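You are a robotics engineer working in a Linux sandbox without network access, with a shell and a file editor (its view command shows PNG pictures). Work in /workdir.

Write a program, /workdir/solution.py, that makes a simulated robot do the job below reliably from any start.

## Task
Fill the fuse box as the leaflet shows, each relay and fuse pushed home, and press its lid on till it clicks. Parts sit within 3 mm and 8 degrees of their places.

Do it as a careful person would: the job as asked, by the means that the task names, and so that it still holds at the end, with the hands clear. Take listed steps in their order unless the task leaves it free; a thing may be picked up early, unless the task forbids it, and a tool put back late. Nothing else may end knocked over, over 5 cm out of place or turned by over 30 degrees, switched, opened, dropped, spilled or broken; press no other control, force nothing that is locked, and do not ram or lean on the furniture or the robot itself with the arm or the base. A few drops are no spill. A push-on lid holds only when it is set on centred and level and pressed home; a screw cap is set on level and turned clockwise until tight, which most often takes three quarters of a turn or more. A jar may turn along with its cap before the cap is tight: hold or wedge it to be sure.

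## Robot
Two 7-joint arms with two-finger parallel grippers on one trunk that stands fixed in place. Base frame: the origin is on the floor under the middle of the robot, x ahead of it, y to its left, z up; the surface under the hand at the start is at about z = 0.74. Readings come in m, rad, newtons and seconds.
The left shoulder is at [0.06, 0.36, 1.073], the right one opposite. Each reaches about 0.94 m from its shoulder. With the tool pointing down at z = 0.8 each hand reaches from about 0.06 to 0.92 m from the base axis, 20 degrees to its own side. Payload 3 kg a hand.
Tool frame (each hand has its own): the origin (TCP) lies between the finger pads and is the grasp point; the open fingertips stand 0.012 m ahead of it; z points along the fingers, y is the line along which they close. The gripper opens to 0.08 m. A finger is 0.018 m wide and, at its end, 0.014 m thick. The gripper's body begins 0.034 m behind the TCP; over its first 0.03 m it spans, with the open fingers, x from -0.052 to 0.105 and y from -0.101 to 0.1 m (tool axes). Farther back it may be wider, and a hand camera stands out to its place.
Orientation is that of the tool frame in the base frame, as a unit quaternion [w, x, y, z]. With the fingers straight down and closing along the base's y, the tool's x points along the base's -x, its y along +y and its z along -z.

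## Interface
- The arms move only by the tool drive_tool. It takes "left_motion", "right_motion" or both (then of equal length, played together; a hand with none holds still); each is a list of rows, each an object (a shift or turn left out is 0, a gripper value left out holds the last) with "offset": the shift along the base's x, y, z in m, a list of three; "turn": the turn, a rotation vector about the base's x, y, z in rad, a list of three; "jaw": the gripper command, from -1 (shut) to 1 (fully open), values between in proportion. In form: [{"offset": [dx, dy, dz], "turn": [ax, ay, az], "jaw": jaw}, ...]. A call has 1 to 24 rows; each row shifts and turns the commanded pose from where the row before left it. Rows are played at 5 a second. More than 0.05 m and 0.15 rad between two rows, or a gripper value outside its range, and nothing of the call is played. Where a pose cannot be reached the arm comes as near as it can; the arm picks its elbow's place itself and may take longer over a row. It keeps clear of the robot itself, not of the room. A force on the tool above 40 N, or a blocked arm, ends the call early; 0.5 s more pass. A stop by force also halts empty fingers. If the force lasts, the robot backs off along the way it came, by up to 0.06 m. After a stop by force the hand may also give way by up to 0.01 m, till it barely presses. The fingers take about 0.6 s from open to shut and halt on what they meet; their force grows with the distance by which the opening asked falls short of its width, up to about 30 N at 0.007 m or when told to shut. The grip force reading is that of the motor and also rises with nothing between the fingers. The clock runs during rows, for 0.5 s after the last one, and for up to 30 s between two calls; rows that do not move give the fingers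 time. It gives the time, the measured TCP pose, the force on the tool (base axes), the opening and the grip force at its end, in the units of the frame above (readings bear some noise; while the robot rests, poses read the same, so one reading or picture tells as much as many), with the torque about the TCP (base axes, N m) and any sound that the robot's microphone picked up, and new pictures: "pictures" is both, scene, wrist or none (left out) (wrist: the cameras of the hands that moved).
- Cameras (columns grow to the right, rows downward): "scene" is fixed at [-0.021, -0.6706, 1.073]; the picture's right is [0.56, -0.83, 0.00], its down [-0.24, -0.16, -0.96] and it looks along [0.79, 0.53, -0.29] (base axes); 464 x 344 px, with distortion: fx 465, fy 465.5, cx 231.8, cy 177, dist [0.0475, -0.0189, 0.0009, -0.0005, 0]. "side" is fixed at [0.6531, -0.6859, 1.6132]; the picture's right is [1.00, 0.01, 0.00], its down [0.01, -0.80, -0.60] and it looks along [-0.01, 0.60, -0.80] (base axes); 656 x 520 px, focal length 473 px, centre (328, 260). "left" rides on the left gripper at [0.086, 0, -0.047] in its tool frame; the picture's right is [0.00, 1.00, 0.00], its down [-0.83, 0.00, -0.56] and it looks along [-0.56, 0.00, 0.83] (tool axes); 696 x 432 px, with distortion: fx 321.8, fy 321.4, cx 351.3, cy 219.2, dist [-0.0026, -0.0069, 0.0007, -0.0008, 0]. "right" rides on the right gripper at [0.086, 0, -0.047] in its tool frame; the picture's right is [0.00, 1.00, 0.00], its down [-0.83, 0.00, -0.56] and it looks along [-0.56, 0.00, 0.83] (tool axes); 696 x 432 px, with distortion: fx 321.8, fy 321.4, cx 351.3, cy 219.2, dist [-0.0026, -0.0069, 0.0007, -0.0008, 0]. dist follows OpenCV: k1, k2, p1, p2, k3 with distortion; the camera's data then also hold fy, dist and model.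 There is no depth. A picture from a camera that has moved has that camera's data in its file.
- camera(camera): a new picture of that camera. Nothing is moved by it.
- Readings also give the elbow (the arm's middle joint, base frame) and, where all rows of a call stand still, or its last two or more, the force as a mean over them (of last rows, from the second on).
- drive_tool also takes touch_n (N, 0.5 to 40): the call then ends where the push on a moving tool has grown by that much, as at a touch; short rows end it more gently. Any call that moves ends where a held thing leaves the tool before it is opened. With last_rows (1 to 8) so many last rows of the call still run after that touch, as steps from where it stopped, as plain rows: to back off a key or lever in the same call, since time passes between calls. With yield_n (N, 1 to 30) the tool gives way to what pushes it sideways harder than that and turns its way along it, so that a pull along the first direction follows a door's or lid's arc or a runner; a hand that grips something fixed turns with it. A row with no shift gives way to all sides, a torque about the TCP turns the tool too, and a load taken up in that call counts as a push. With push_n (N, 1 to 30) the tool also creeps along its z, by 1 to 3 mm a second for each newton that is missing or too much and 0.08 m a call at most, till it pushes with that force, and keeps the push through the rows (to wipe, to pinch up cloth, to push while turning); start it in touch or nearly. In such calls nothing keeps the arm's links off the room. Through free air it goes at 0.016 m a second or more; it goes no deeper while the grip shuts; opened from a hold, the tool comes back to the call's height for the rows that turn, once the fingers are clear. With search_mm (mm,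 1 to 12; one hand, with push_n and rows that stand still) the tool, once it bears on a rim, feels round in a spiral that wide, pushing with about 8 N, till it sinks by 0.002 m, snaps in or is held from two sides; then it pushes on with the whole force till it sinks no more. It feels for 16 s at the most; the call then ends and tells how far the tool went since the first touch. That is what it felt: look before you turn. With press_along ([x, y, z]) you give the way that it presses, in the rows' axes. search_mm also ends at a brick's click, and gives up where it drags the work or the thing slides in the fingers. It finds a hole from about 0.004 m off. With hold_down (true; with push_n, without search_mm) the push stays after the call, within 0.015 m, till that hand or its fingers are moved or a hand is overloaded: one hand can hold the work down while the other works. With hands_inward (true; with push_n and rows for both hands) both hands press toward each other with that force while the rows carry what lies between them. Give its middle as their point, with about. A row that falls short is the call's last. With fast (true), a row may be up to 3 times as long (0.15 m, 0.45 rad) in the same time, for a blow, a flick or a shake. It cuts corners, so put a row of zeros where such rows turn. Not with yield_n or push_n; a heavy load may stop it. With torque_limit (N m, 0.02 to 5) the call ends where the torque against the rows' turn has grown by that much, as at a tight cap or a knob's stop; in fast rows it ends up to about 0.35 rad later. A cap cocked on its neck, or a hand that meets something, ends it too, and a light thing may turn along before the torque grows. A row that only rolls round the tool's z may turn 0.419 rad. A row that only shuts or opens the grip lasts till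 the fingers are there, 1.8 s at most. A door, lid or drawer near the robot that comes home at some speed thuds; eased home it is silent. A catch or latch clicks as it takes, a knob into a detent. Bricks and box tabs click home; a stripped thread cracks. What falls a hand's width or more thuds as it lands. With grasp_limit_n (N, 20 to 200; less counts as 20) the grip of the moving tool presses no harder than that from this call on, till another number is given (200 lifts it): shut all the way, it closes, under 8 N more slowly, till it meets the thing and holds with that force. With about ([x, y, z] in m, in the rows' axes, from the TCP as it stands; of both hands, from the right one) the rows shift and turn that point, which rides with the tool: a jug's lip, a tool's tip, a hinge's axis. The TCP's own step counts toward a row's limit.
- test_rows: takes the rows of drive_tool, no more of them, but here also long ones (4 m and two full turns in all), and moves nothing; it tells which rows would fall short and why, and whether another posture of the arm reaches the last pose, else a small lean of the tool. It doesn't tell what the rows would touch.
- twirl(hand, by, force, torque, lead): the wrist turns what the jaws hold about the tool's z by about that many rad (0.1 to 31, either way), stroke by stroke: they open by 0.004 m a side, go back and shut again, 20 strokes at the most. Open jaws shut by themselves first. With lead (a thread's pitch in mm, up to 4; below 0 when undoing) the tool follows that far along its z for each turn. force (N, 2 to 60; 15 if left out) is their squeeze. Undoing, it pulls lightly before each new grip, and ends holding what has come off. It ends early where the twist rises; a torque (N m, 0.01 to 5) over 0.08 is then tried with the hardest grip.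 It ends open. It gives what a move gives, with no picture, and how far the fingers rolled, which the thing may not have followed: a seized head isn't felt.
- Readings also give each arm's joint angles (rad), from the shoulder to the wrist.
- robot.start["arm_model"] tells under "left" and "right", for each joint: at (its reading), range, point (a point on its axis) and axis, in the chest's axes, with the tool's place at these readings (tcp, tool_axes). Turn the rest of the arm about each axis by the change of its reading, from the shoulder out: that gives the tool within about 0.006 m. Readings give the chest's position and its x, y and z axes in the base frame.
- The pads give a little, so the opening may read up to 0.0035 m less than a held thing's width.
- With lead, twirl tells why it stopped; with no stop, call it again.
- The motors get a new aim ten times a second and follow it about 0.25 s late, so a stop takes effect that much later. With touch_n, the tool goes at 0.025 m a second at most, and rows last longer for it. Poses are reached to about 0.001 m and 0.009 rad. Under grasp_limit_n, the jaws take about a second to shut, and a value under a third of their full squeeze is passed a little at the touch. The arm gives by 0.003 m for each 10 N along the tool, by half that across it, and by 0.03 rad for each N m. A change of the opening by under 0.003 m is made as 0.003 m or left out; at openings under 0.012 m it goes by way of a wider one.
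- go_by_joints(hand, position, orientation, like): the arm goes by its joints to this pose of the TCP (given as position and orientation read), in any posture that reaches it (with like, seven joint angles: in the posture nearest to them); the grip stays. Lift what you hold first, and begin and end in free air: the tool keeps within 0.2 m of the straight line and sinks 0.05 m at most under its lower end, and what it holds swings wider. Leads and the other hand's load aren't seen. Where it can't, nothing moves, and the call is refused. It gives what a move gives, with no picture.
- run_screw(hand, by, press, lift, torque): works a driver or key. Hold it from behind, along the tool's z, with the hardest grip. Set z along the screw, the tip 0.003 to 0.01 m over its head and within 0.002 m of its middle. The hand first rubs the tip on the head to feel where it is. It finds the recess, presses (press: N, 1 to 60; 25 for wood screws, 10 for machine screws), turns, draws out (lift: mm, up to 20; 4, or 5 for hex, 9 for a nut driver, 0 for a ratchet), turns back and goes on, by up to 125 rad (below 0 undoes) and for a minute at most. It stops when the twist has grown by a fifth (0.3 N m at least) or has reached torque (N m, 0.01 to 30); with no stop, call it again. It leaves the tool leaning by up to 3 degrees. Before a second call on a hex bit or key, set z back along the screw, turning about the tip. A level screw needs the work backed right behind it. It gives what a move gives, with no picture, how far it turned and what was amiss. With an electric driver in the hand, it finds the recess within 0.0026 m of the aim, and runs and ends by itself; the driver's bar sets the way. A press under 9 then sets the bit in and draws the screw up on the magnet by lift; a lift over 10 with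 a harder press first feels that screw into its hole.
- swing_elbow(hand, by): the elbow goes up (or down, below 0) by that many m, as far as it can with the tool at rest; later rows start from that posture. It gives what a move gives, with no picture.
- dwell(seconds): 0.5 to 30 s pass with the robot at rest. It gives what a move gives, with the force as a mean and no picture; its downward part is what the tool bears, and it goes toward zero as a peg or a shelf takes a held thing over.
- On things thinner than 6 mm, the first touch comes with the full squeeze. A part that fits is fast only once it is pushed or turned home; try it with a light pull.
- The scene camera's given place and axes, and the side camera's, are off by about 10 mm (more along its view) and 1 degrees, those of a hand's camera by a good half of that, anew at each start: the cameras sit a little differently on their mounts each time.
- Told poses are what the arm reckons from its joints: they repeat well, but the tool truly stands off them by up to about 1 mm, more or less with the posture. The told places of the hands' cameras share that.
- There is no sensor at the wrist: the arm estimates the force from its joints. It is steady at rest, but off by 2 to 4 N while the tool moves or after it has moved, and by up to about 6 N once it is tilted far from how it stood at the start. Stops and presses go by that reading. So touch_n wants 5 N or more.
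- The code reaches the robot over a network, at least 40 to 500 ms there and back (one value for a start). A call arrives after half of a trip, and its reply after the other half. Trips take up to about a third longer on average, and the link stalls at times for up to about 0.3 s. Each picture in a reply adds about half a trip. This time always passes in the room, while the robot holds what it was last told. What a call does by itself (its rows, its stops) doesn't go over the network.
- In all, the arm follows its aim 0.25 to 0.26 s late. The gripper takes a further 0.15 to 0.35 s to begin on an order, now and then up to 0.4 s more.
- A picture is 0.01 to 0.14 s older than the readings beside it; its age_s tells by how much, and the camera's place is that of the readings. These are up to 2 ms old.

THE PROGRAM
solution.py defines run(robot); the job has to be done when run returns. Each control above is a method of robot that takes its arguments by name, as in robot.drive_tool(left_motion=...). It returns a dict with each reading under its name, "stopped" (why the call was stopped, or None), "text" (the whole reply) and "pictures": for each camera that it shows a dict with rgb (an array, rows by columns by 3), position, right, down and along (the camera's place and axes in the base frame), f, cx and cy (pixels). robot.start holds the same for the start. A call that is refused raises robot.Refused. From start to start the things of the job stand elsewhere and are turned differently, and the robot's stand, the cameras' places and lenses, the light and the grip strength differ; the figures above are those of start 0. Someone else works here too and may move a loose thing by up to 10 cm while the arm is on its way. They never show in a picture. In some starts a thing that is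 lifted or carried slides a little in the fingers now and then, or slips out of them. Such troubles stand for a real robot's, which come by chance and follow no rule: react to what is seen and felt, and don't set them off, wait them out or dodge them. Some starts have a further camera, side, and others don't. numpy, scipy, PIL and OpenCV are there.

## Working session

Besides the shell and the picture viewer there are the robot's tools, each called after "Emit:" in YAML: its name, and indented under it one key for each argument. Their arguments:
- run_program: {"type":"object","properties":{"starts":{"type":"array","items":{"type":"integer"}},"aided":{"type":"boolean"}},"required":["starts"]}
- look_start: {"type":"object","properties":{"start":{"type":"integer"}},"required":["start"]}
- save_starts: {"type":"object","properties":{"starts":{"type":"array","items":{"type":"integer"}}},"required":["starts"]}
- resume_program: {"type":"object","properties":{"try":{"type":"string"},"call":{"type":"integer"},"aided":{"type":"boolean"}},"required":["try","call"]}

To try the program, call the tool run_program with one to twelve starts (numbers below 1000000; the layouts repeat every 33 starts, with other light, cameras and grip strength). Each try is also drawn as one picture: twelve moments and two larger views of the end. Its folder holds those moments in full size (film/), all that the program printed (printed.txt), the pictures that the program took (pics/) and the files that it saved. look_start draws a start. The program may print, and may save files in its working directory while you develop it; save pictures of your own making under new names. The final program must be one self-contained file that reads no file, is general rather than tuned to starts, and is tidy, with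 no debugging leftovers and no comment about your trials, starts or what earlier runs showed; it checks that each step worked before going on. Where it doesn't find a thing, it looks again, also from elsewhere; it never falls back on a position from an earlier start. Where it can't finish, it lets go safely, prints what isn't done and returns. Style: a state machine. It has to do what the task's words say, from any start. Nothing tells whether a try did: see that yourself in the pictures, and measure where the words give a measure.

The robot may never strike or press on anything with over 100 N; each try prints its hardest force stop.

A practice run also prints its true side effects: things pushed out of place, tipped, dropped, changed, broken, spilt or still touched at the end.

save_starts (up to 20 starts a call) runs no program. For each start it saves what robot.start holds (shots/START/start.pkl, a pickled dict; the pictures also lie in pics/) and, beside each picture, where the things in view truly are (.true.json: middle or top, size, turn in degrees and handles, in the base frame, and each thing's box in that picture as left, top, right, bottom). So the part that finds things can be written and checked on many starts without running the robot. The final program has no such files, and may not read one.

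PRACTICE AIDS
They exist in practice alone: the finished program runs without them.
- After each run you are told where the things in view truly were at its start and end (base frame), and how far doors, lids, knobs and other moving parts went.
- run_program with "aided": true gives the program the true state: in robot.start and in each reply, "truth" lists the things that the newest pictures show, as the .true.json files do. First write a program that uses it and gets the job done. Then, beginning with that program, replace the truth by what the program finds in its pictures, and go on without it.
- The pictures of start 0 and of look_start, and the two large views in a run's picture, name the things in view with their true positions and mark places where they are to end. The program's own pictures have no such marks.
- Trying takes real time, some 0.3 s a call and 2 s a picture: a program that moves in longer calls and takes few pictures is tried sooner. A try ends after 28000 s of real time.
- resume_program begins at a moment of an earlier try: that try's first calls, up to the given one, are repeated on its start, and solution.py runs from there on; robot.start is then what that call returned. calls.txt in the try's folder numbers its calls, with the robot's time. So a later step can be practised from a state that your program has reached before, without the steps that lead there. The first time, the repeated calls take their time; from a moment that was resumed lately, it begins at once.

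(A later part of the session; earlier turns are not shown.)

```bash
    for least, any_stance, levels in ((0.66, False, [0]), (0.66, True, [0]), (0.55, True, [0, 19, 35, 50, 62, 74])):
        wanted = lacking(sockets, known + parts)
        if not wanted:
            break
        taken = Blocks.join(part.bulk for part in known + parts)
        found = [part for level in levels
                 for part in candidates(views, bench, screen + taken, xs, ys, wanted, any_stance, level * MM)]
        for part in sorted(found, key=lambda part: -part.score):
            if (part.score > least and part.bulk.gaps(taken).min() > -3 * MM
                    and screen.distances(part.middle).min() > 0):
                taken += part.bulk
                if any(part.suits(socket) for socket in lacking(sockets, known + parts)):
                    parts.append(part)
    return parts


''')
swap('src/e_find.py','def fit_lid',None,'''def fit_lid(pose, views, screen, spreads):
    """The lid's pose near a given one, and how well the pictures show it there."""
    sights, colours = clearest(views, screen, pose.of(EZ * LID_TOP), 4), ["smoke"] * len(LID.blocks)
    for spread in spreads:
        pose = align(LID, colours, pose, sights, Pose(pose.of(EZ * LID_TOP)), mm_and_degrees(spread))
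    return pose, agreement(LID, colours, pose, sights)[0]


def find_lid(views, bench, screen, fallen_at=None):
    """The lid's pose, or None. Where it has fallen, it may lie askew on top of other things."""
    fits = [(None, 0.36)]
    rough = rough_lid(views, bench, screen + PLATES.at(bench))
    if rough:
        fits.append(fit_lid(rough, views, screen, ((8, 8, 1, 0, 0, 4), (3, 3, 0.3, 0, 0, 2))))
    if fallen_at:
        random = np.random.default_rng(0)
        for height in np.tile((LID_SEAT, LID_SEAT + 9 * MM, 20 * MM, 60 * MM, 75 * MM), 6):
            guess = flat_pose(*fallen_at.p[:2], bench.p[2] + height, fallen_at.yaw)
            guess = guess.nudged(random.standard_normal(6) * mm_and_degrees((10, 10, 0, 6, 6, 3)))
            fits.append(fit_lid(guess, views, screen, ((12, 12, 8, 7, 7, 5), (5, 5, 4, 3, 3, 2), (2, 2, 2, 1, 1, 1))))
    return max(fits, key=lambda fit: fit[1])[0]
''')
E
cat > src/h_job.py <<'E'


# ------------------------------------------------------- the state machine

class State(Enum):
    FIND_BOX = auto()
    CALIBRATE = auto()
    SURVEY = auto()
    CHOOSE = auto()
    SEARCH = auto()
    MAKE_ROOM = auto()
    APPROACH = auto()
    DRAG = auto()
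    PICK = auto()
    PUT_DOWN = auto()
    HAND_OVER = auto()
    INSERT = auto()
    PRESS_PART = auto()
    FIND_LID = auto()
    TAKE_LID = auto()
    SET_LID = auto()
    PRESS_LID = auto()
    RECOVER = auto()
    LEAVE = auto()
    DONE = auto()


HOVER = 0.06
EMPTY = 5 * MM          # fingers that shut to less than this hold nothing
PLAIN_GRASP = 8         # the cost up to which a grasp is preferred to dragging the part clear
PARKED = {hand: Pose((0.37, 0.6 * SIDE[hand], 0.98), pointing_down(-SIDE[hand] * 20 * DEG)) for hand in HANDS}
WHOLE_BENCH = (-0.35, 0.44), (-0.6, 0.6)


class Job:
    """Each state is a method of the same name that does one step, checks it and names the next state."""

    def __init__(self, robot):
        self.arms, self.scene = Arms(robot), None
        self.views, self.tries, self.given_up = [], Counter(), set()
        self.socket = self.part = self.grasp = None     # the work in hand; no part means the lid
        self.holder = self.held = None                  # which hand holds it, and its pose in that hand
        self.lost_at = self.lid_left_at = None
        self.lid_on = False

    def run(self):
        state = State.FIND_BOX
        while state is not State.DONE:
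            log('==', state.name, self.arms.reading['clock'], self.socket)  #dev
            checkpoint(self, state)  #dev
            try:
                state = getattr(self, state.name.lower())()
            except (Interrupted, self.arms.robot.Refused):
                say('INT', state.name, NCALL[0], str(sys.exc_info()[1]).split('): ')[-1][:30])  #dev
                state = State.DONE if state is State.LEAVE and not self.again("leave", 2) else State.RECOVER
        self.report()

    def again(self, what, limit):
        """Counts a try at something and tells whether it is still within the limit."""
        self.tries[what] += 1
        return self.tries[what] <= limit

    def report(self):
        missing = [str(socket) for socket in SOCKETS if not self.scene or socket not in self.scene.seated]
        undone = [f"the {name} is not in" for name in missing] + ["the lid is not on"] * (not self.lid_on)
        print("Not done: " + "; ".join(undone) if undone else "All parts are pushed home and the lid is on.")

    # Moving about

    def load(self, hand):
        if hand != self.holder:
            return NO_LOAD
        return (self.part.kind.bulk if self.part else LID.blocks).at(self.held)

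    def travel(self, hand, goal, opening=None):
        other = OTHER[hand]
        obstacles = (self.scene.obstacles(self.part if self.holder else None)
                     + hand_blocks(self.arms.aim(other), self.arms.opening(other), self.load(other)))
        widest = max(self.arms.opening(hand), opening or 0)
        route = plan_route(hand, self.arms.aim(hand), goal, widest, self.load(hand), obstacles, self.scene.deck)
        self.arms.go(hand, *route, opening=opening)
        if self.holder and self.arms.opening(self.holder) < EMPTY:
            raise Interrupted("the hand is empty")

    def park(self, hand):
        if np.linalg.norm(self.arms.aim(hand).p - PARKED[hand].p) > 0.02:
            self.travel(hand, PARKED[hand])
        if self.arms.twist(hand) > 0.8:
            self.arms.unwind(hand)

    def send(self, hand, goal, opening=None):
        """Takes a hand somewhere once the other one is out of the way."""
        self.park(OTHER[hand])
        if self.arms.twist(hand) > 1.4 and hand != self.holder:
            self.park(hand)
        self.travel(hand, goal, opening)

    def descend(self, grasp, beyond=0.0):
        """Lowers a hand gently onto a grasp. Tells how far above it the hand has ended."""
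        hand = grasp.hand
        self.send(hand, grasp.pose.moved(EZ * (HOVER - 15 * MM)), grasp.opening)
        self.arms.settle(hand, grasp.pose.moved(EZ * 27 * MM))
        self.arms.feel(hand, EZ * (grasp.pose.p[2] - beyond - self.arms.pose(hand).p[2]), 6)
        log('descend', (self.arms.pose(hand).p - grasp.pose.p) / MM, self.arms.reading['stopped'])  #dev
        return self.arms.pose(hand).p[2] - grasp.pose.p[2]

    def press(self, hand, spot):
        """Presses on a spot with the shut fingertips. Tells whether that clicked, and how high the spot then is."""
        pose = Pose(spot + EZ * TIP, inserting_axes(hand, self.scene.deck))
        self.descend(Grasp(hand, pose, 0, 0, False, 0), 4 * MM)
        clicked = self.arms.push_down(hand, 25 * MM)
        height = self.arms.pose(hand).p[2] - pose.p[2]
        self.arms.rise(hand, HOVER)
        say('PRESS', clicked, round(height / MM, 1))  #dev
        return clicked, height

    # Looking about

    def look_from(self, hand, pose, opening=None):
        self.arms.go(hand, pulled_in(hand, pose), opening=opening)
        self.views.append(self.arms.look(hand))
        return self.views[-1]

    def look_over(self, hand, stands):
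        """Pictures from above, each with the camera at (x, y, z) from the deck and the tool at (yaw, pitch)."""
        for x, y, z, yaw, pitch in stands:
            axes = pointing_down(yaw * SIDE[hand] * DEG, pitch * DEG)
            self.look_from(hand, Pose(self.scene.deck.p + vec(x, y * SIDE[hand], z) - axes @ TOLD_MOUNT.p, axes))

    def look_round(self, target, distance):
        """Pictures of a place from three sides."""
        hand = min(HANDS, key=lambda h: np.linalg.norm(target - SHOULDER[h]))
        self.views, obstacles = [], self.scene.obstacles()
        for yaw, pitch in ((0, -15), (-70, -10), (45, -5)):
            pose = pulled_in(hand, aimed_at(target, pointing_down(SIDE[hand] * yaw * DEG, pitch * DEG), distance))
            pose.p[0] = max(pose.p[0], 0.36)
            while clearance(pose, obstacles, FULL_OPENING) < 0.02:
                pose = pose.moved(vec(-0.01, 0, 0.005))
            self.send(hand, pose, FULL_OPENING)
            self.views.append(self.arms.look(hand))

    def look_everywhere(self):
        self.views = []
        for hand in HANDS:
            self.send(hand, PARKED[hand], FULL_OPENING)
            self.look_over(hand, NEAR_STANDS + FAR_STANDS + [(-0.15, 0.05, 0.25, -30, -5), (-0.28, 0.2, 0.28, 0, -30)])

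    def find_box(self):
        if not self.again("box", 3):
            return State.LEAVE
        pitch, yaw = ((12, 25), (0, 35), (20, 10))[self.tries["box"] - 1]
        self.arms.follow({hand: [Pose((0.42, 0.2 * SIDE[hand], 1.06), pointing_down(-SIDE[hand] * yaw * DEG, pitch * DEG))]
                          for hand in HANDS})
        self.views = [self.arms.look(hand) for hand in HANDS]
        score, _, deck = max((rough_box(view, (0.63, 0, 0.79), (0.15, 0.25)) for view in self.views), key=lambda m: m[0])
        self.scene = Scene(deck)
        log('box', score, deck.p)  #dev
        return State.CALIBRATE if score > 0.12 else State.FIND_BOX

    def calibrate(self):
        """Each hand looks over its half of the bench, and at the box from five sides."""
        rough, solved = self.scene.deck, {}
        self.arms.follow({hand: [PARKED[hand]] for hand in HANDS})
        for hand in HANDS:
            side, sightings = SIDE[hand], []
            self.look_over(hand, NEAR_STANDS)
            for yaw, pitch, roll, opening in ((0, 5, 0, 0.08), (40, -15, 0, 0.05), (-45, -10, -20, 0.05),
                                              (-90, 10, 0, 0.08), (-90, -20, 0, 0.08)):
                axes = pointing_down(yaw * side * DEG, pitch * DEG) @ rot(EX * roll * side * DEG)
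                view = self.look_from(hand, aimed_at(rough.p, axes, 0.21), opening)
                _, guess, deck = rough_box(view, rough.p, (0.04, 0.04))
                camera = camera_over_deck(view, guess)
                if camera:
                    sightings.append((view, camera))
            self.arms.go(hand, self.arms.aim(hand).moved(EZ * 0.05), PARKED[hand])
            if len(sightings) < 3:
                return State.FIND_BOX
            solved[hand] = solve_mount(sightings, deck)
        decks = [deck for _, _, deck in solved.values()]
        self.scene = Scene(flat_pose(*np.mean([deck.p for deck in decks], 0), np.mean([deck.yaw for deck in decks])))
        for hand, (told_mount, mount, deck) in solved.items():
            self.arms.mounting[hand] = told_mount, mount, self.scene.deck.p - deck.p
            self.arms.bias[hand] = self.scene.deck.p - deck.p
        for view in self.views:
            view.place(*self.arms.mounting[view.hand])
        log('deck', self.scene.deck.p, self.scene.deck.yaw, self.arms.bias)  #dev
        return State.SURVEY

    def survey(self):
        scene = self.scene
        self.look_over("right", FAR_STANDS)
        scene.leaflet = find_leaflet(self.views, scene.bench, scene.screen())
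        if not scene.leaflet and self.again("leaflet", 1):
            self.look_everywhere()
            return State.SURVEY
        scene.lid = find_lid(self.views, scene.bench, scene.screen(lid=False))
        self.note_parts(*WHOLE_BENCH)
        log('parts', len(scene.loose), scene.leaflet is not None, scene.lid is not None, sum(p.awkward for p in scene.loose))  #dev
        return State.CHOOSE

    def note_parts(self, xs, ys):
        """Adds the lacking parts that the newest pictures show to the scene."""
        scene = self.scene
        found = find_parts(self.views, scene.bench, scene.screen(), xs, ys, self.open_sockets(), scene.loose)
        scene.loose += found
        for part in found:
            part.awkward = not plan_pick(part, HANDS, scene.obstacles(part) + scene.in_time_seated(part.kind), PLAIN_GRASP)
        return found

    def search(self):
        """Looks for lacking parts: round the place where one was last seen, or else everywhere."""
        if self.lost_at is None:
            self.look_everywhere()
            found = self.note_parts(*WHOLE_BENCH)
        else:
            self.look_round(self.lost_at, 0.28)
            x, y, _ = self.scene.bench.into(self.lost_at)
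            found = self.note_parts((max(x - 0.22, WHOLE_BENCH[0][0]), x + 0.22), (y - 0.22, y + 0.22))
        for part in found:
            part.just_found = True
        say('FOUND', self.lost_at is None, [(p.colour, p.kind.name[:3], round(p.score, 2), (p.middle / MM).round().astype(int).tolist(), p.pose.R[2].round(1).tolist()) for p in found])  #dev
        for view in self.views: keep('search', self, found[0].pose if found else None, view)  #dev
        self.lost_at = None
        return State.CHOOSE

    # The parts

    def open_sockets(self):
        return [socket for socket in SOCKETS if socket not in self.scene.seated and socket not in self.given_up]

    def givers(self, part):
        return givers_for(next(socket for socket in self.open_sockets() if part.suits(socket)), self.scene.deck)

    def plan(self, parts):
        """The part that is easiest to get at, and how: by a plain grasp, by a drag, or by any grasp."""
        scene = self.scene

        def pick(part, dearest):
            fumbled = self.tries["pick", part] >= 2 and dearest == PLAIN_GRASP
            return None if fumbled else plan_pick(part, self.givers(part), scene.obstacles(part), dearest)

        for planner in (lambda part: pick(part, PLAIN_GRASP),
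                        lambda part: plan_part_drag(part, scene.obstacles(part), scene.floor),
                        lambda part: pick(part, math.inf)):
            options = [(part, grasp) for part in parts if (grasp := planner(part))]
            if options:
                return min(options, key=lambda option: option[1].cost + 10 * (not option[1].direct))
        return parts[0], None

    def choose(self):
        """Takes up the leaflet's next socket; but first the parts that a fuller box would shut in."""
        sockets = self.open_sockets()
        if not sockets:
            self.part = None
            return State.LEAVE if self.given_up else State.FIND_LID
        self.socket = sockets[0]
        wanted = [part for part in self.scene.loose if any(part.suits(socket) for socket in sockets)]
        parts = [part for part in wanted if part.awkward]
        if not (parts and self.again("clearing", 40)):
            parts = [part for part in wanted if part.suits(self.socket)]
            if not (self.again(self.socket, 14) and (parts or self.again(("search", self.socket), 2))):
                self.given_up.add(self.socket)
                return State.CHOOSE
        if not parts:
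            return State.SEARCH
        self.part, self.grasp = self.plan(parts)
        return State.APPROACH if self.grasp else State.MAKE_ROOM

    def make_room(self):
        """No hand gets at the part, so what lies next to it is moved away."""
        scene, middle = self.scene, self.part.middle
        say('ROOM', self.part.colour, self.part.kind.name)  #dev

        def lid_distance(lid):
            return LID.blocks.at(lid).distances(middle).min()

        if scene.lid and 0.015 < lid_distance(scene.lid) < 0.1 and self.again(("lid from", self.part), 1):
            self.grasp = plan_lid_drag(scene, lambda lid: lid_distance(lid) > lid_distance(scene.lid) + 0.06)
            if self.grasp:
                self.part = None
                return State.DRAG
        neighbours = [part for part in scene.loose if np.linalg.norm(part.middle - middle) < 0.09
                      and not part.awkward and part is not self.part]
        if neighbours and self.again(("room for", self.part), 3):
            min(neighbours, key=lambda part: np.linalg.norm(part.middle - middle)).awkward = True
        elif self.part.awkward:
            self.part.awkward = False
        else:
            return self.lose_part(middle)
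        return State.CHOOSE

    def lose_part(self, place):
        if self.part in self.scene.loose:
            self.scene.loose.remove(self.part)
        self.lost_at, self.holder = vec(*place[:2], self.scene.floor + 0.01), None
        return State.SEARCH

    def approach(self):
        """Stands the hand over the part and makes sure of it with a close look."""
        scene, part = self.scene, self.part
        for _ in range(2):
            planned = self.grasp
            self.send(planned.hand, planned.pose.moved(EZ * HOVER), planned.opening)
            seen = find_again(part, self.arms.look(planned.hand), scene.bench, scene.screen() + scene.parts_but(part))
            keep('near', self, (seen or part).pose)  #dev
            if seen is None and not part.just_found:
                say('UNSEEN', NCALL[0])  #dev
                return self.lose_part(part.middle)
            if seen is None:
                break
            log('seen %.2f' % seen.score, (seen.middle - part.middle) / MM, rotvec_of(seen.pose.R @ part.pose.R.T) / DEG, seen.middle)  #dev
            part.pose, part.views = seen.pose, seen.views
            self.grasp = self.plan([part])[1]
            if self.grasp is None:
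                return State.CHOOSE
            if self.grasp.hand == planned.hand and np.linalg.norm(self.grasp.pose.p - planned.pose.p) < 15 * MM:
                break
        part.just_found = False
        return State.DRAG if self.grasp.end else State.PICK

    def drag(self):
        """Presses a fingertip on the part, or on the lid, and draws it over the mat."""
        arms, grasp, hand = self.arms, self.grasp, self.grasp.hand
        touching = -4 * MM < self.descend(grasp, 7 * MM) < 5 * MM
        start = arms.pose(hand)
        if touching:
            goal = arms.aim(hand).moved(1.1 * (grasp.end.p - grasp.pose.p))
            arms.follow({hand: [Pose(goal.p, grasp.end.R)]}, step=5 * MM, push_n=7, press_along=[0, 0, -1])
        spot = start.of(EZ * TIP)
        shift = (arms.pose(hand).of(EZ * TIP) - spot) * (0.9, 0.9, 0)
        motion = flat_pose(*spot + shift, 0.9 * Pose(R=arms.pose(hand).R @ start.R.T).yaw) @ Pose(-spot)
        say('DRAG', self.part and self.part.kind.name[:3], touching, ((grasp.end.p - grasp.pose.p) / MM).round()[:2], (shift / MM).round()[:2], round(grasp.cost))  #dev
        arms.rise(hand, HOVER)
        if not self.part:
            self.scene.lid = motion @ self.scene.lid
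            return State.FIND_LID
        self.part.pose, self.part.views = motion @ self.part.pose, []
        self.tries["pick", self.part] = 0
        return self.lose_part(self.part.middle)

    def pick(self):
        arms, grasp, part, hand = self.arms, self.grasp, self.part, self.grasp.hand
        log('grasp', hand, grasp.direct, '%.1f' % grasp.cost, grasp.width, grasp.opening, np.array(lean_and_yaw(hand, grasp.pose)[0]) / DEG)  #dev
        if self.descend(grasp) > 3.5 * MM:
            say('BLOCKED', NCALL[0])  #dev
            arms.rise(hand, HOVER)
            self.tries["pick", part] += 1
            part.views = []
            return State.CHOOSE
        self.held = between_pads(part.kind, arms.pose(hand).inv() @ part.pose)
        self.holder = hand
        arms.set_opening(hand, 0)
        arms.go(hand, arms.aim(hand).moved(EZ * 10 * MM), arms.aim(hand).moved(EZ * HOVER), step=0.02)
        if arms.opening(hand) < EMPTY:
            say('EMPTY', NCALL[0])  #dev
            return self.lose_part(part.middle)
        ready = grasp.direct and abs(arms.opening(hand) - grasp.width) < 3 * MM
        return State.HAND_OVER if ready and part.suits(self.socket) else State.PUT_DOWN

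    def put_down(self):
        """Lays the held part on the free mat in front of the box."""
        arms, hand, part, scene = self.arms, self.holder, self.part, self.scene
        opening = min(arms.opening(hand) + 10 * MM, FULL_OPENING)
        pose = plan_put_down(hand, arms.aim(hand), part, self.held, opening, self.givers(part), scene)
        self.send(hand, pose.moved(EZ * HOVER))
        arms.go(hand, pose.moved(EZ * 15 * MM))
        arms.feel(hand, EZ * (pose.p[2] - arms.pose(hand).p[2]), 6)
        log('put', pose.p, (arms.pose(hand).p - pose.p) / MM, arms.reading['stopped'])  #dev
        part.pose = laid_on(scene.floor, part.kind, arms.pose(hand) @ self.held)
        part.views, part.awkward, self.holder = [], False, None
        arms.set_opening(hand, opening)
        arms.rise(hand, HOVER)
        return State.CHOOSE

    def check_hold(self, likely):
        """Measures how the part sits between the fingers, and tells whether it showed. One picture says
        little about the distance, so a shift along the likely way wins unless another fits far better."""
        view = self.arms.look(self.holder)
        held, score = fit_held(self.part, self.held, view, likely)
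        slid, slid_score = fit_held(self.part, held, view, (3, 0.5, 4, 0, 10, 0))
        log('held %.2f' % score, (held.p - self.held.p) / MM, rotvec_of(held.R @ self.held.R.T) / DEG, 'free %.2f' % slid_score, (slid.p - self.held.p) / MM, rotvec_of(slid.R @ self.held.R.T) / DEG, self.arms.opening(self.holder))  #dev
        keep('held', self, self.held)  #dev
        if slid_score > score + 0.12:
            say('SLID', NCALL[0])  #dev
            held, score = slid, slid_score
        if score > 0.4:
            self.held = between_pads(self.part.kind, held)
        return score > 0.4

    def hand_over(self):
        """The other hand takes the part by its head, which turns it upright."""
        arms, giver, part, deck = self.arms, self.holder, self.part, self.scene.deck
        taker, kind = OTHER[giver], part.kind
        self.send(giver, Pose(deck.p * (1, 0, 1) + vec(-0.19, 0, 0.06), pointing_down(-SIDE[giver] * 90 * DEG)))
        plan = self.check_hold((2, 0.3, 0.7, 0, 1, 0)) and plan_handover(giver, kind, self.held, deck)
        if not plan:
            say('NOHAND', NCALL[0])  #dev
            return State.PUT_DOWN
        offer, take, taken = plan
        opening, stand_off = kind.size[0] + 8 * MM, Pose((-0.05, 0, -0.06))
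        arms.go(giver, offer)
        self.travel(taker, take @ stand_off, opening)
        view = arms.look(taker)
        expected = arms.pose(giver) @ offer.inv() @ take @ taken
        offered = fit_offered(part, expected, view, hand_blocks(arms.pose(giver), arms.opening(giver), NO_LOAD))
        log('offered', expected.into(offered.p) / MM, rotvec_of(expected.R.T @ offered.R) / DEG)  #dev
        keep('offer', self, view.tool.inv() @ offered)  #dev
        take = offered @ taken.inv()
        arms.settle(taker, take @ Pose(-EZ * 18 * MM))
        touched = arms.feel(taker, take.p - arms.pose(taker).p, 8)
        taken = between_pads(kind, arms.pose(taker).inv() @ offered)
        log('take', take.into(arms.pose(taker).p) / MM, touched)  #dev
        if touched or abs(arms.set_opening(taker, 0) - kind.size[0]) > 2 * MM:
            say('NOTAKE', NCALL[0], touched, arms.opening(taker))  #dev
            arms.set_opening(taker, opening)
            arms.go(taker, take @ Pose(-EZ * 0.06))
            return State.PUT_DOWN
        arms.set_opening(giver, arms.opening(giver) + 12 * MM)
        self.holder, self.held = taker, taken
        arms.go(taker, take @ Pose(-EZ * 0.045))
        arms.go(giver, offer.moved(vec(0, 0.12 * SIDE[giver], 0.05)))
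        return State.INSERT

    def insert(self):
        arms, hand, part, deck = self.arms, self.holder, self.part, self.scene.deck
        kind, axes, seat = part.kind, inserting_axes(hand, deck), deck @ self.socket.place
        self.send(hand, Pose(vec(deck.p[0] - 0.17, 0.03 * SIDE[hand], deck.p[2] + 0.06), axes))
        if not self.check_hold((0.3, 0.3, 2.5, 0, 0.5, 0)) or self.held.R[2, 2] > -math.cos(12 * DEG):
            say('BADHOLD', NCALL[0])  #dev
            return State.PUT_DOWN
        home = max((pose @ self.held.inv() for pose in kind.equals(seat)), key=lambda pose: np.trace(pose.R.T @ axes))
        contacts, start = kind.contact_mm * MM, home.moved(EZ * (kind.contact_mm + 4) * MM)
        start = start.moved(dev_offset(self))  #dev
        self.travel(hand, home.moved(EZ * 0.055))
        arms.settle(hand, start, self.held.of(-EZ * contacts))
        t0, p0 = arms.reading['clock'], arms.pose(hand).p - home.p  #dev
        snapped = arms.feel_in(hand)
        proud = arms.pose(hand).p[2] - home.p[2]
        log('IN', self.socket, hand, snapped, p0 / MM, (arms.pose(hand).p - home.p) / MM, arms.force(hand), '%.1f' % (arms.reading['clock'] - t0))  #dev
        if not snapped and proud > contacts - 3 * MM:
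            say('MISS', NCALL[0], self.socket.colour, kind.name[:3], round(proud / MM, 1))  #dev
            arms.go(hand, home.moved(EZ * 0.055))
            return State.INSERT if self.again(("insert", part), 1) else State.PUT_DOWN
        snapped = snapped or arms.push_down(hand, 18 * MM)
        arms.set_opening(hand, kind.size[0] + 4 * MM)
        self.holder, part.pose = None, seat
        arms.rise(hand, HOVER)
        return self.seat_part() if snapped else State.PRESS_PART

    def seat_part(self):
        self.scene.loose.remove(self.part)
        self.scene.seated[self.socket] = self.part
        return State.CHOOSE

    def press_part(self):
        """The part went into its socket but did not snap, so the fingertips press on its head."""
        hand = min(HANDS, key=lambda h: np.linalg.norm(self.arms.pose(h).p - self.part.middle))
        clicked, height = self.press(hand, self.part.pose.of(EZ * self.part.kind.size[2]))
        return self.seat_part() if clicked or abs(height) < 1.5 * MM else self.lose_part(self.part.middle)

    # The lid

    def find_lid(self):
        """Looks closely at the lid where it was, or else everywhere, and plans how to get it."""
        scene = self.scene
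        if not self.again("lid", 14):
            return State.LEAVE
        last = self.lid_left_at or scene.lid
        if last:
            self.look_round(vec(*last.p[:2], scene.floor + LID_TOP), 0.3)
        else:
            self.look_everywhere()
        scene.lid = find_lid(self.views, scene.bench, scene.screen(lid=False), self.lid_left_at)
        for view in self.views: keep('lid', self, scene.lid, view)  #dev
        log('lid', scene.lid and (scene.lid.p, scene.lid.yaw / DEG))  #dev
        self.lid_left_at = None
        if self.open_sockets():
            return State.CHOOSE
        if not scene.lid:
            return State.FIND_LID
        on_box = scene.bench.inv() @ scene.lid
        if (np.all(np.abs(on_box.p - EZ * LID_SEAT) < 3 * MM) and abs(wrap(on_box.yaw, math.pi)) < 2 * DEG
                and self.again("press lid", 2)):
            return State.PRESS_LID
        self.grasp = plan_lid_grasp(scene.lid, scene)
        if self.grasp:
            return State.TAKE_LID
        nearer = np.linalg.norm(scene.lid.p - SHOULDER["right"]) - 0.025
        self.grasp = (plan_lid_drag(scene, lambda lid: plan_lid_grasp(lid, scene))
                      or plan_lid_drag(scene, lambda lid: np.linalg.norm(lid.p - SHOULDER["right"]) < nearer))
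        return State.DRAG if self.grasp else State.FIND_LID

    def take_lid(self):
        arms, scene, grasp, hand = self.arms, self.scene, self.grasp, self.grasp.hand
        self.send(hand, grasp.pose.moved(EZ * HOVER), grasp.opening)
        lid, score = fit_lid(scene.lid, [arms.look(hand)], scene.screen(lid=False), [(3, 3, 0.3, 0, 0, 1)])
        log('lid near', score, (lid.p - scene.lid.p) / MM)  #dev
        keep('lid', self, lid)  #dev
        moved = score < 0.25 or np.linalg.norm(lid.p - scene.lid.p) > 4 * MM
        if moved and self.again("lid moved", 2) or self.descend(grasp) > 4 * MM:
            say('LIDMOVED', NCALL[0])  #dev
            arms.go(hand, grasp.pose.moved(EZ * HOVER))
            return State.FIND_LID
        held = arms.pose(hand).inv() @ scene.lid
        if abs(arms.set_opening(hand, 0) - grasp.width) > 4 * MM:
            arms.set_opening(hand, grasp.opening)
            arms.rise(hand, HOVER)
            return State.FIND_LID
        held = held.moved(-EY * held.of(EZ * HANDLE_TOP)[1])
        grasp.end = grasp.end @ grasp.pose.inv() @ scene.lid @ held.inv()
        self.holder, self.held, scene.lid = hand, held, None
        arms.go(hand, arms.aim(hand).moved(EZ * 10 * MM), arms.aim(hand).moved(EZ * 0.09), step=0.02)
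        return State.SET_LID

    def set_lid(self):
        """Lowers the lid level over the parts, and pushes it down by its handle."""
        arms, hand, home = self.arms, self.holder, self.grasp.end
        self.send(hand, home.moved(EZ * HOVER))
        arms.look(hand)  #dev
        keep('lid', self, arms.pose(hand) @ self.held)  #dev
        arms.feel(hand, -EZ * (HOVER - 20 * MM), 8)
        if arms.pose(hand).p[2] < home.p[2] + 25 * MM:
            arms.settle(hand, home.moved(EZ * 16 * MM), self.held.p)
            arms.feel(hand, -EZ * 16 * MM, 8)
            clicked = arms.push_down(hand, 22 * MM)
            self.lid_on = clicked and arms.pose(hand).p[2] < home.p[2] + 5 * MM
        say('LID', self.lid_on, ((arms.pose(hand).p - home.p) / MM).round(1))  #dev
        arms.set_opening(hand, self.grasp.opening)
        self.scene.lid = self.lid_left_at = arms.pose(hand) @ self.held
        self.holder = None
        arms.rise(hand, HOVER)
        return State.LEAVE if self.lid_on else State.FIND_LID

    def press_lid(self):
        """The lid sits on the box but has not clicked, so the fingertips press on its handle."""
        spot = self.scene.bench.of(EZ * (LID_SEAT + HANDLE_TOP))
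        clicked, height = self.press(min(HANDS, key=lambda h: np.linalg.norm(spot - SHOULDER[h])), spot)
        self.lid_on, self.lid_left_at = clicked and height < 2 * MM, self.scene.lid
        return State.LEAVE if self.lid_on else State.FIND_LID

    # When a move was cut short, and at the end

    def recover(self):
        arms = self.arms
        if not self.again("recover", 30):
            return State.LEAVE
        for hand in HANDS:
            arms.ordered[hand] = arms.told(hand)
        if self.holder and arms.opening(self.holder) < EMPTY:
            fallen = arms.pose(self.holder) @ self.held
            if self.part:
                return self.lose_part(fallen.p)
            self.holder, self.lid_left_at = None, fallen
        for hand in HANDS:
            if np.linalg.norm(arms.pose(hand).p - PARKED[hand].p) > 0.02:
                arms.follow({hand: [pulled_in(hand, arms.pose(hand).moved(EZ * 0.03))]})
        if not self.tries["box"] or not self.scene or not self.scene.loose + list(self.scene.seated):
            return State.FIND_BOX
        if self.holder:
            return State.PUT_DOWN if self.part else State.SET_LID
        return State.LEAVE if self.lid_on else State.CHOOSE

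    def leave(self):
        """Sets down what a hand may still hold, and takes both hands away."""
        if self.holder:
            self.arms.feel(self.holder, -EZ * 0.2, 6)
            self.arms.set_opening(self.holder, self.arms.opening(self.holder) + 10 * MM)
            hand, self.holder = self.holder, None
            self.arms.rise(hand, HOVER)
        for hand in HANDS:
            self.park(hand)
        return State.DONE


def run(robot):
    Job(robot).run()
E
python - <<'E'
from ed import *
sub('src/h_job.py',("WHOLE_BENCH = (-0.35, 0.44), (-0.6, 0.6)\n","""WHOLE_BENCH = (-0.35, 0.44), (-0.6, 0.6)
NEAR_STANDS = [(-0.22, 0.33, 0.3, 0, 0), (-0.02, 0.36, 0.28, -90, -25), (-0.02, 0.1, 0.28, -90, -25),
               (-0.24, 0.13, 0.26, 0, -20)]
FAR_STANDS = [(0.05, 0.3, 0.25, 0, 0), (0.1, 0.45, 0.25, -45, 0)]
"""))
sub('src/e_find.py',("def candidates(",'''def fit_offered(part, expected, view, giving_hand):
    """The pose of a part in the other hand, from a picture that looks onto its head."""
    shape, colours = part.kind.shape, part.kind.colours(part.colour)
    sights = [(view, giving_hand + fingers(view.opening).at(view.tool))]
    frame = expected @ Pose(part.kind.middle)
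    pose = align(shape, colours, expected, sights, frame, mm_and_degrees((2.5, 2.5, 0.4, 0.5, 0.5, 0.5)))
    log('offer score %.2f' % agreement(shape, colours, pose, sights)[0])  #dev
    return pose if agreement(shape, colours, pose, sights)[0] > 0.4 else expected


def candidates('''))
sub('devtail.py',("import pickle, os","import sys, pickle, os"),("[s for s in SAID if not (s.startswith('SEAT') and s.endswith(' 1'))]","'; '.join(SAID)"))
E
cat > devexp.py <<'E'
def checkpoint(job,state):
    if job.given_up or job.tries['recover']>8: raise RuntimeError('dev abort')
def dev_offset(job):
    k=SOCKETS.index(job.socket)
    if int(job.arms.robot.start['left_position'][0]*1e4)%2 and k%2 and not job.tries['insert',job.part]: return rot(EZ*k*1.3)[:,0]*(2.5+(k%3)*.75)*MM
    return np.zeros(3)
E
./build.sh; python -m pyflakes solution.py 2>&1 | head; grep -n -A22 "== HAND_OVER" runs/012_start28/log.txt | tail -40 | cut -c1-200
```

```text
2076 solution.py
python3.13: No module named pyflakes
967-take [-0.400 0.593 0.323] [-0.440 -1.112 -1.009] None
968-      #676 l 1 t1202 [460.1 22.8 889.3] F [0.0 1.200 2.2] w8.4 q [-0.1, 0.3, 0.8, 2.4, 1.4, 0.5, -0.7]  
969-      #677 r 1 t1203 [460.2 0.606 881.7] F [-0.300 1.9 1.400] w40.1 q [-0.6, 0.8, 1.2, 2.5, 0.4, -0.0, -1.6]  
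970-      #678 l 1 t1204 [459.9 53.0 919.9] F [-0.200 -0.900 1.000] w8.4 q [-0.2, 0.1, 0.8, 2.5, 1.4, 0.6, -0.7]  
971-      #679 r 3 t1205 [459.7 -119.6 931.3] F [0.0 2.6 1.300] w40.1 q [-1.3, 0.7, 1.6, 2.7, 0.4, 0.3, -1.7]  
972-== INSERT 1205.1 blue maxi fuse (socket at -44, -18 mm)
973-      #680 r 12 t1208 [369.6 -599.4 980.7] F [-0.300 1.8 1.300] w40.1 q [-2.7, 0.8, 2.0, 2.6, -0.8, 1.1, -0.4]  
974-unwind right [-0.454, -0.342, -0.215, 2.688, -0.098, 0.792, -0.934] [-0.216 0.206 -0.016] None
975-      #681 l 14 t1215 [461.5 46.5 906.0] F [0.400 -1.000 1.300] w0.0 q [-0.1, 0.2, 0.7, 2.5, 1.1, 0.4, -0.8] stopped in row 4 (left hand): the held thing left the tool; the commanded pose is now t
976-INTERRUPTED INSERT 681 stopped in row 4 (left hand): the held thing left the tool; the commanded pose is now the 
977-== RECOVER 1215.3 blue maxi fuse (socket at -44, -18 mm)
978-== SEARCH 1215.3 blue maxi fuse (socket at -44, -18 mm)
979-      #682 l 6 t1217 [438.9 47.2 963.8] F [-2.6 0.400 -1.400] w79.6 q [0.0, 0.1, 0.6, 2.3, 0.1, 0.9, 0.6]  
980-      #684 l 9 t1220 [460.6 48.5 964.6] F [-0.400 -0.400 -0.900] w79.6 q [0.1, 0.2, 0.7, 2.1, -0.2, 1.1, -0.2]  
981-== CHOOSE 1219.9 blue maxi fuse (socket at -44, -18 mm)
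982-== APPROACH 1219.9 blue maxi fuse (socket at -44, -18 mm)
--
994:== HAND_OVER 1236.3 blue maxi fuse (socket at -44, -18 mm)
995-      #694 r 4 t1238 [445.4 -0.455 850.0] F [-0.600 1.400 -0.400] w8.4 q [0.5, 0.3, 0.2, 2.3, -0.2, 0.5, -0.7]  
996-held 0.55 [0.401 -0.087 0.697] [0.000 -1.302 0.000] 0.0084
997-      #696 r 7 t1240 [460.7 -0.128 880.2] F [0.500 2.9 1.6] w8.4 q [-0.6, 0.7, 1.2, 2.5, 0.8, 0.0, -1.9]  
998-      #697 l 13 t1244 [460.4 60.1 935.9] F [0.100 -0.100 1.300] w17.5 q [0.4, 0.0, 0.1, 2.5, 1.3, 0.7, -2.2]  
999-      #698 l 1 t1244 [460.6 31.4 905.6] F [-0.700 -1.100 1.400] w17.5 q [0.5, 0.1, 0.1, 2.4, 1.4, 0.6, -2.2]  
1000-      #699 l 5 t1246 [461.4 19.6 892.5] F [-0.500 -0.700 1.200] w17.5 q [0.5, 0.2, 0.1, 2.4, 1.5, 0.6, -2.3]  
1001-take [0.460 0.685 -0.376] [-0.169 -0.040 0.035] None
1002-      #700 l 1 t1247 [461.4 19.4 892.4] F [1.400 -2.5 1.200] w8.4 q [0.5, 0.2, 0.1, 2.4, 1.5, 0.6, -2.3]  
1003-      #701 r 1 t1248 [460.9 -0.328 879.7] F [-0.200 1.000 1.5] w20.3 q [-0.6, 0.7, 1.3, 2.5, 0.7, 0.0, -1.9]  
1004-      #702 l 1 t1249 [460.4 49.7 924.4] F [-0.600 -0.800 1.400] w8.4 q [0.5, 0.1, 0.1, 2.5, 1.4, 0.6, -2.2]  
1005-      #703 r 3 t1251 [460.4 -120.5 929.3] F [0.300 1.100 3.0] w20.3 q [-1.2, 0.5, 1.6, 2.6, 0.7, 0.3, -1.9]  
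1006-== INSERT 1250.8 blue maxi fuse (socket at -44, -18 mm)
1007-      #704 r 12 t1254 [370.2 -600.6 978.8] F [0.300 1.8 0.0] w20.3 q [-2.7, 0.7, 2.0, 2.6, -0.8, 1.0, -0.4]  
1008-unwind right [-0.447, -0.34, -0.218, 2.683, -0.099, 0.796, -0.929] [0.676 0.672 0.541] None
1009-      #705 l 6 t1261 [465.2 30.5 871.0] F [-1.6 -0.600 -0.200] w8.4 q [0.8, 0.3, -0.1, 2.3, 0.0, 0.6, -0.9]  
1010-held 0.38 [0.887 0.477 -0.526] [-0.000 -0.491 -0.000] 0.0084
1011-== PUT_DOWN 1261.2 blue maxi fuse (socket at -44, -18 mm)
1012-      #707 l 8 t1264 [440.7 30.3 830.3] F [-2.0 -0.800 -0.500] w8.4 q [1.1, 0.7, -0.2, 1.9, -0.5, 1.4, -0.5]  
1013-      #708 l 2 t1265 [440.2 30.3 782.8] F [-2.3 -1.100 -0.900] w8.4 q [1.1, 0.8, -0.2, 1.8, -0.5, 1.3, -0.5]  
1014-      #709 l 7 t1267 [440.9 30.4 770.0] F [-1.6 -0.900 -0.100] w8.4 q [1.1, 0.8, -0.2, 1.8, -0.5, 1.3, -0.5]  
1015-put [0.440 0.030 0.771] [0.859 0.368 -0.688] None
1016-      #710 l 1 t1268 [440.9 30.3 770.0] F [-1.5 -0.900 0.100] w18.2 q [1.1, 0.8, -0.2, 1.8, -0.5, 1.3, -0.5]  
```

```bash
cd /workdir && ls && wc -l src/*.py && cat build.sh && cat devtail.py && cat devexp.py
```

```text
allbox.py
big.pkl
boxfit.py
build.sh
bundle.py
bundle2.py
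cal.pkl
cal_all.py
col0.py
data.py
dev_survey.py
devexp.py
devtail.py
dv.py
ed.py
env0.py
he.py
kv.py
lg.py
log.txt
mounts.pkl
parts.pkl
parts0.py
pics
pnp.pkl
pnp2.pkl
ref.npy
rows.npy
runs
shots
show.py
solution.py
src
start0
t1.py
t10.py
t11.py
t12.py
t13.py
t14.py
t15.py
t16.py
t17.py
t18.py
t19.py
t2.py
t20.py
t3.py
t4.py
t5.py
t6.py
t7.py
t8.py
t9.py
tr.py
util.py
v
viz.py
xlib.py
xlib2.py
   257 src/a_core.py
   177 src/b_model.py
   124 src/c_box.py
   197 src/d_fit.py
   207 src/e_find.py
   189 src/f_arms.py
   309 src/g_plan.py
   579 src/h_job.py
  2039 total
#!/bin/bash
cd /workdir
if [ "$1" = final ]; then cat src/[a-z]_*.py | grep -v '#dev$' > solution.py
else cat src/[a-z]_*.py > solution.py; python - <<'P'
t=open('devtail.py').read().replace("exec(open('/workdir/devexp.py').read())",open('devexp.py').read())
open('solution.py','a').write(t)
P
fi
python -c "import ast;ast.parse(open('solution.py').read())" && wc -l solution.py


import sys, pickle, os, time, traceback, copy
LOG=open('log.txt','w')
np.set_printoptions(suppress=True,linewidth=250,precision=3,formatter={'float':lambda x:('%.1f'%x if abs(x)>=1.5 or x==0 else '%.3f'%x)})
def log(*a): print(*a,file=LOG,flush=True)
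def say(*a): log(*a); SAID.append(' '.join(map(str,a)))
SAID=[]; KEPT=[]; NCALL=[0]; LAST={}
def vd(v): return dict(hand=v.hand,opening=v.opening,rgb=v.rgb,focal=v.focal,centre=v.centre,dist=v.dist,size=v.size,tool=(v.tool.p,v.tool.R),pose=(v.pose.p,v.pose.R),told=(v.told.p,v.told.R))
def keep(tag,job,pose=None,view=None):
    v=view or LAST['view']
    with open('kept.pkl','ab') as f: pickle.dump(dict(tag=tag,view=vd(v),kind=job.part and job.part.kind.name,colour=job.part and job.part.colour,pose=pose and (pose.p,pose.R),socket=SOCKETS.index(job.socket) if job.socket else None,deck=(job.scene.deck.p,job.scene.deck.R),call=NCALL[0]),f)
def checkpoint(job,state): pass
def dev_offset(job): return np.zeros(3)
_look=Arms.look
def look(self,hand):
    NCALL[0]+=1; LAST['view']=_look(self,hand); return LAST['view']
Arms.look=look
_play=Arms.play
def play(self,motions,**o):
    NCALL[0]+=1; r=_play(self,motions,**o); R=self.reading
    for h in motions:
        log('      #%d'%NCALL[0],h[0],len(motions[h]),'t%.0f'%R['clock'],self.pose(h).p*1e3,'F',self.force(h),'w%.1f'%(self.opening(h)*1e3),'q',np.round(R[h+'_joint angles'],1).tolist(),R['stopped'] or '',R.get('heard',''))
    return r
Arms.play=play
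exec(open('/workdir/devexp.py').read())
def run(robot):
    t=time.time(); job=Job(robot)
    try: job.run()
    except Exception: say(traceback.format_exc())
    print('seated',len(job.scene.seated),'snaps',job.arms.clicks,'clock',job.arms.reading['clock'],'real %.0f'%(time.time()-t),'; '.join(SAID))
def checkpoint(job,state):
    if job.given_up or job.tries['recover']>8: raise RuntimeError('dev abort')
def dev_offset(job):
    k=SOCKETS.index(job.socket)
    if int(job.arms.robot.start['left_position'][0]*1e4)%2 and k%2 and not job.tries['insert',job.part]: return rot(EZ*k*1.3)[:,0]*(2.5+(k%3)*.75)*MM
    return np.zeros(3)
```

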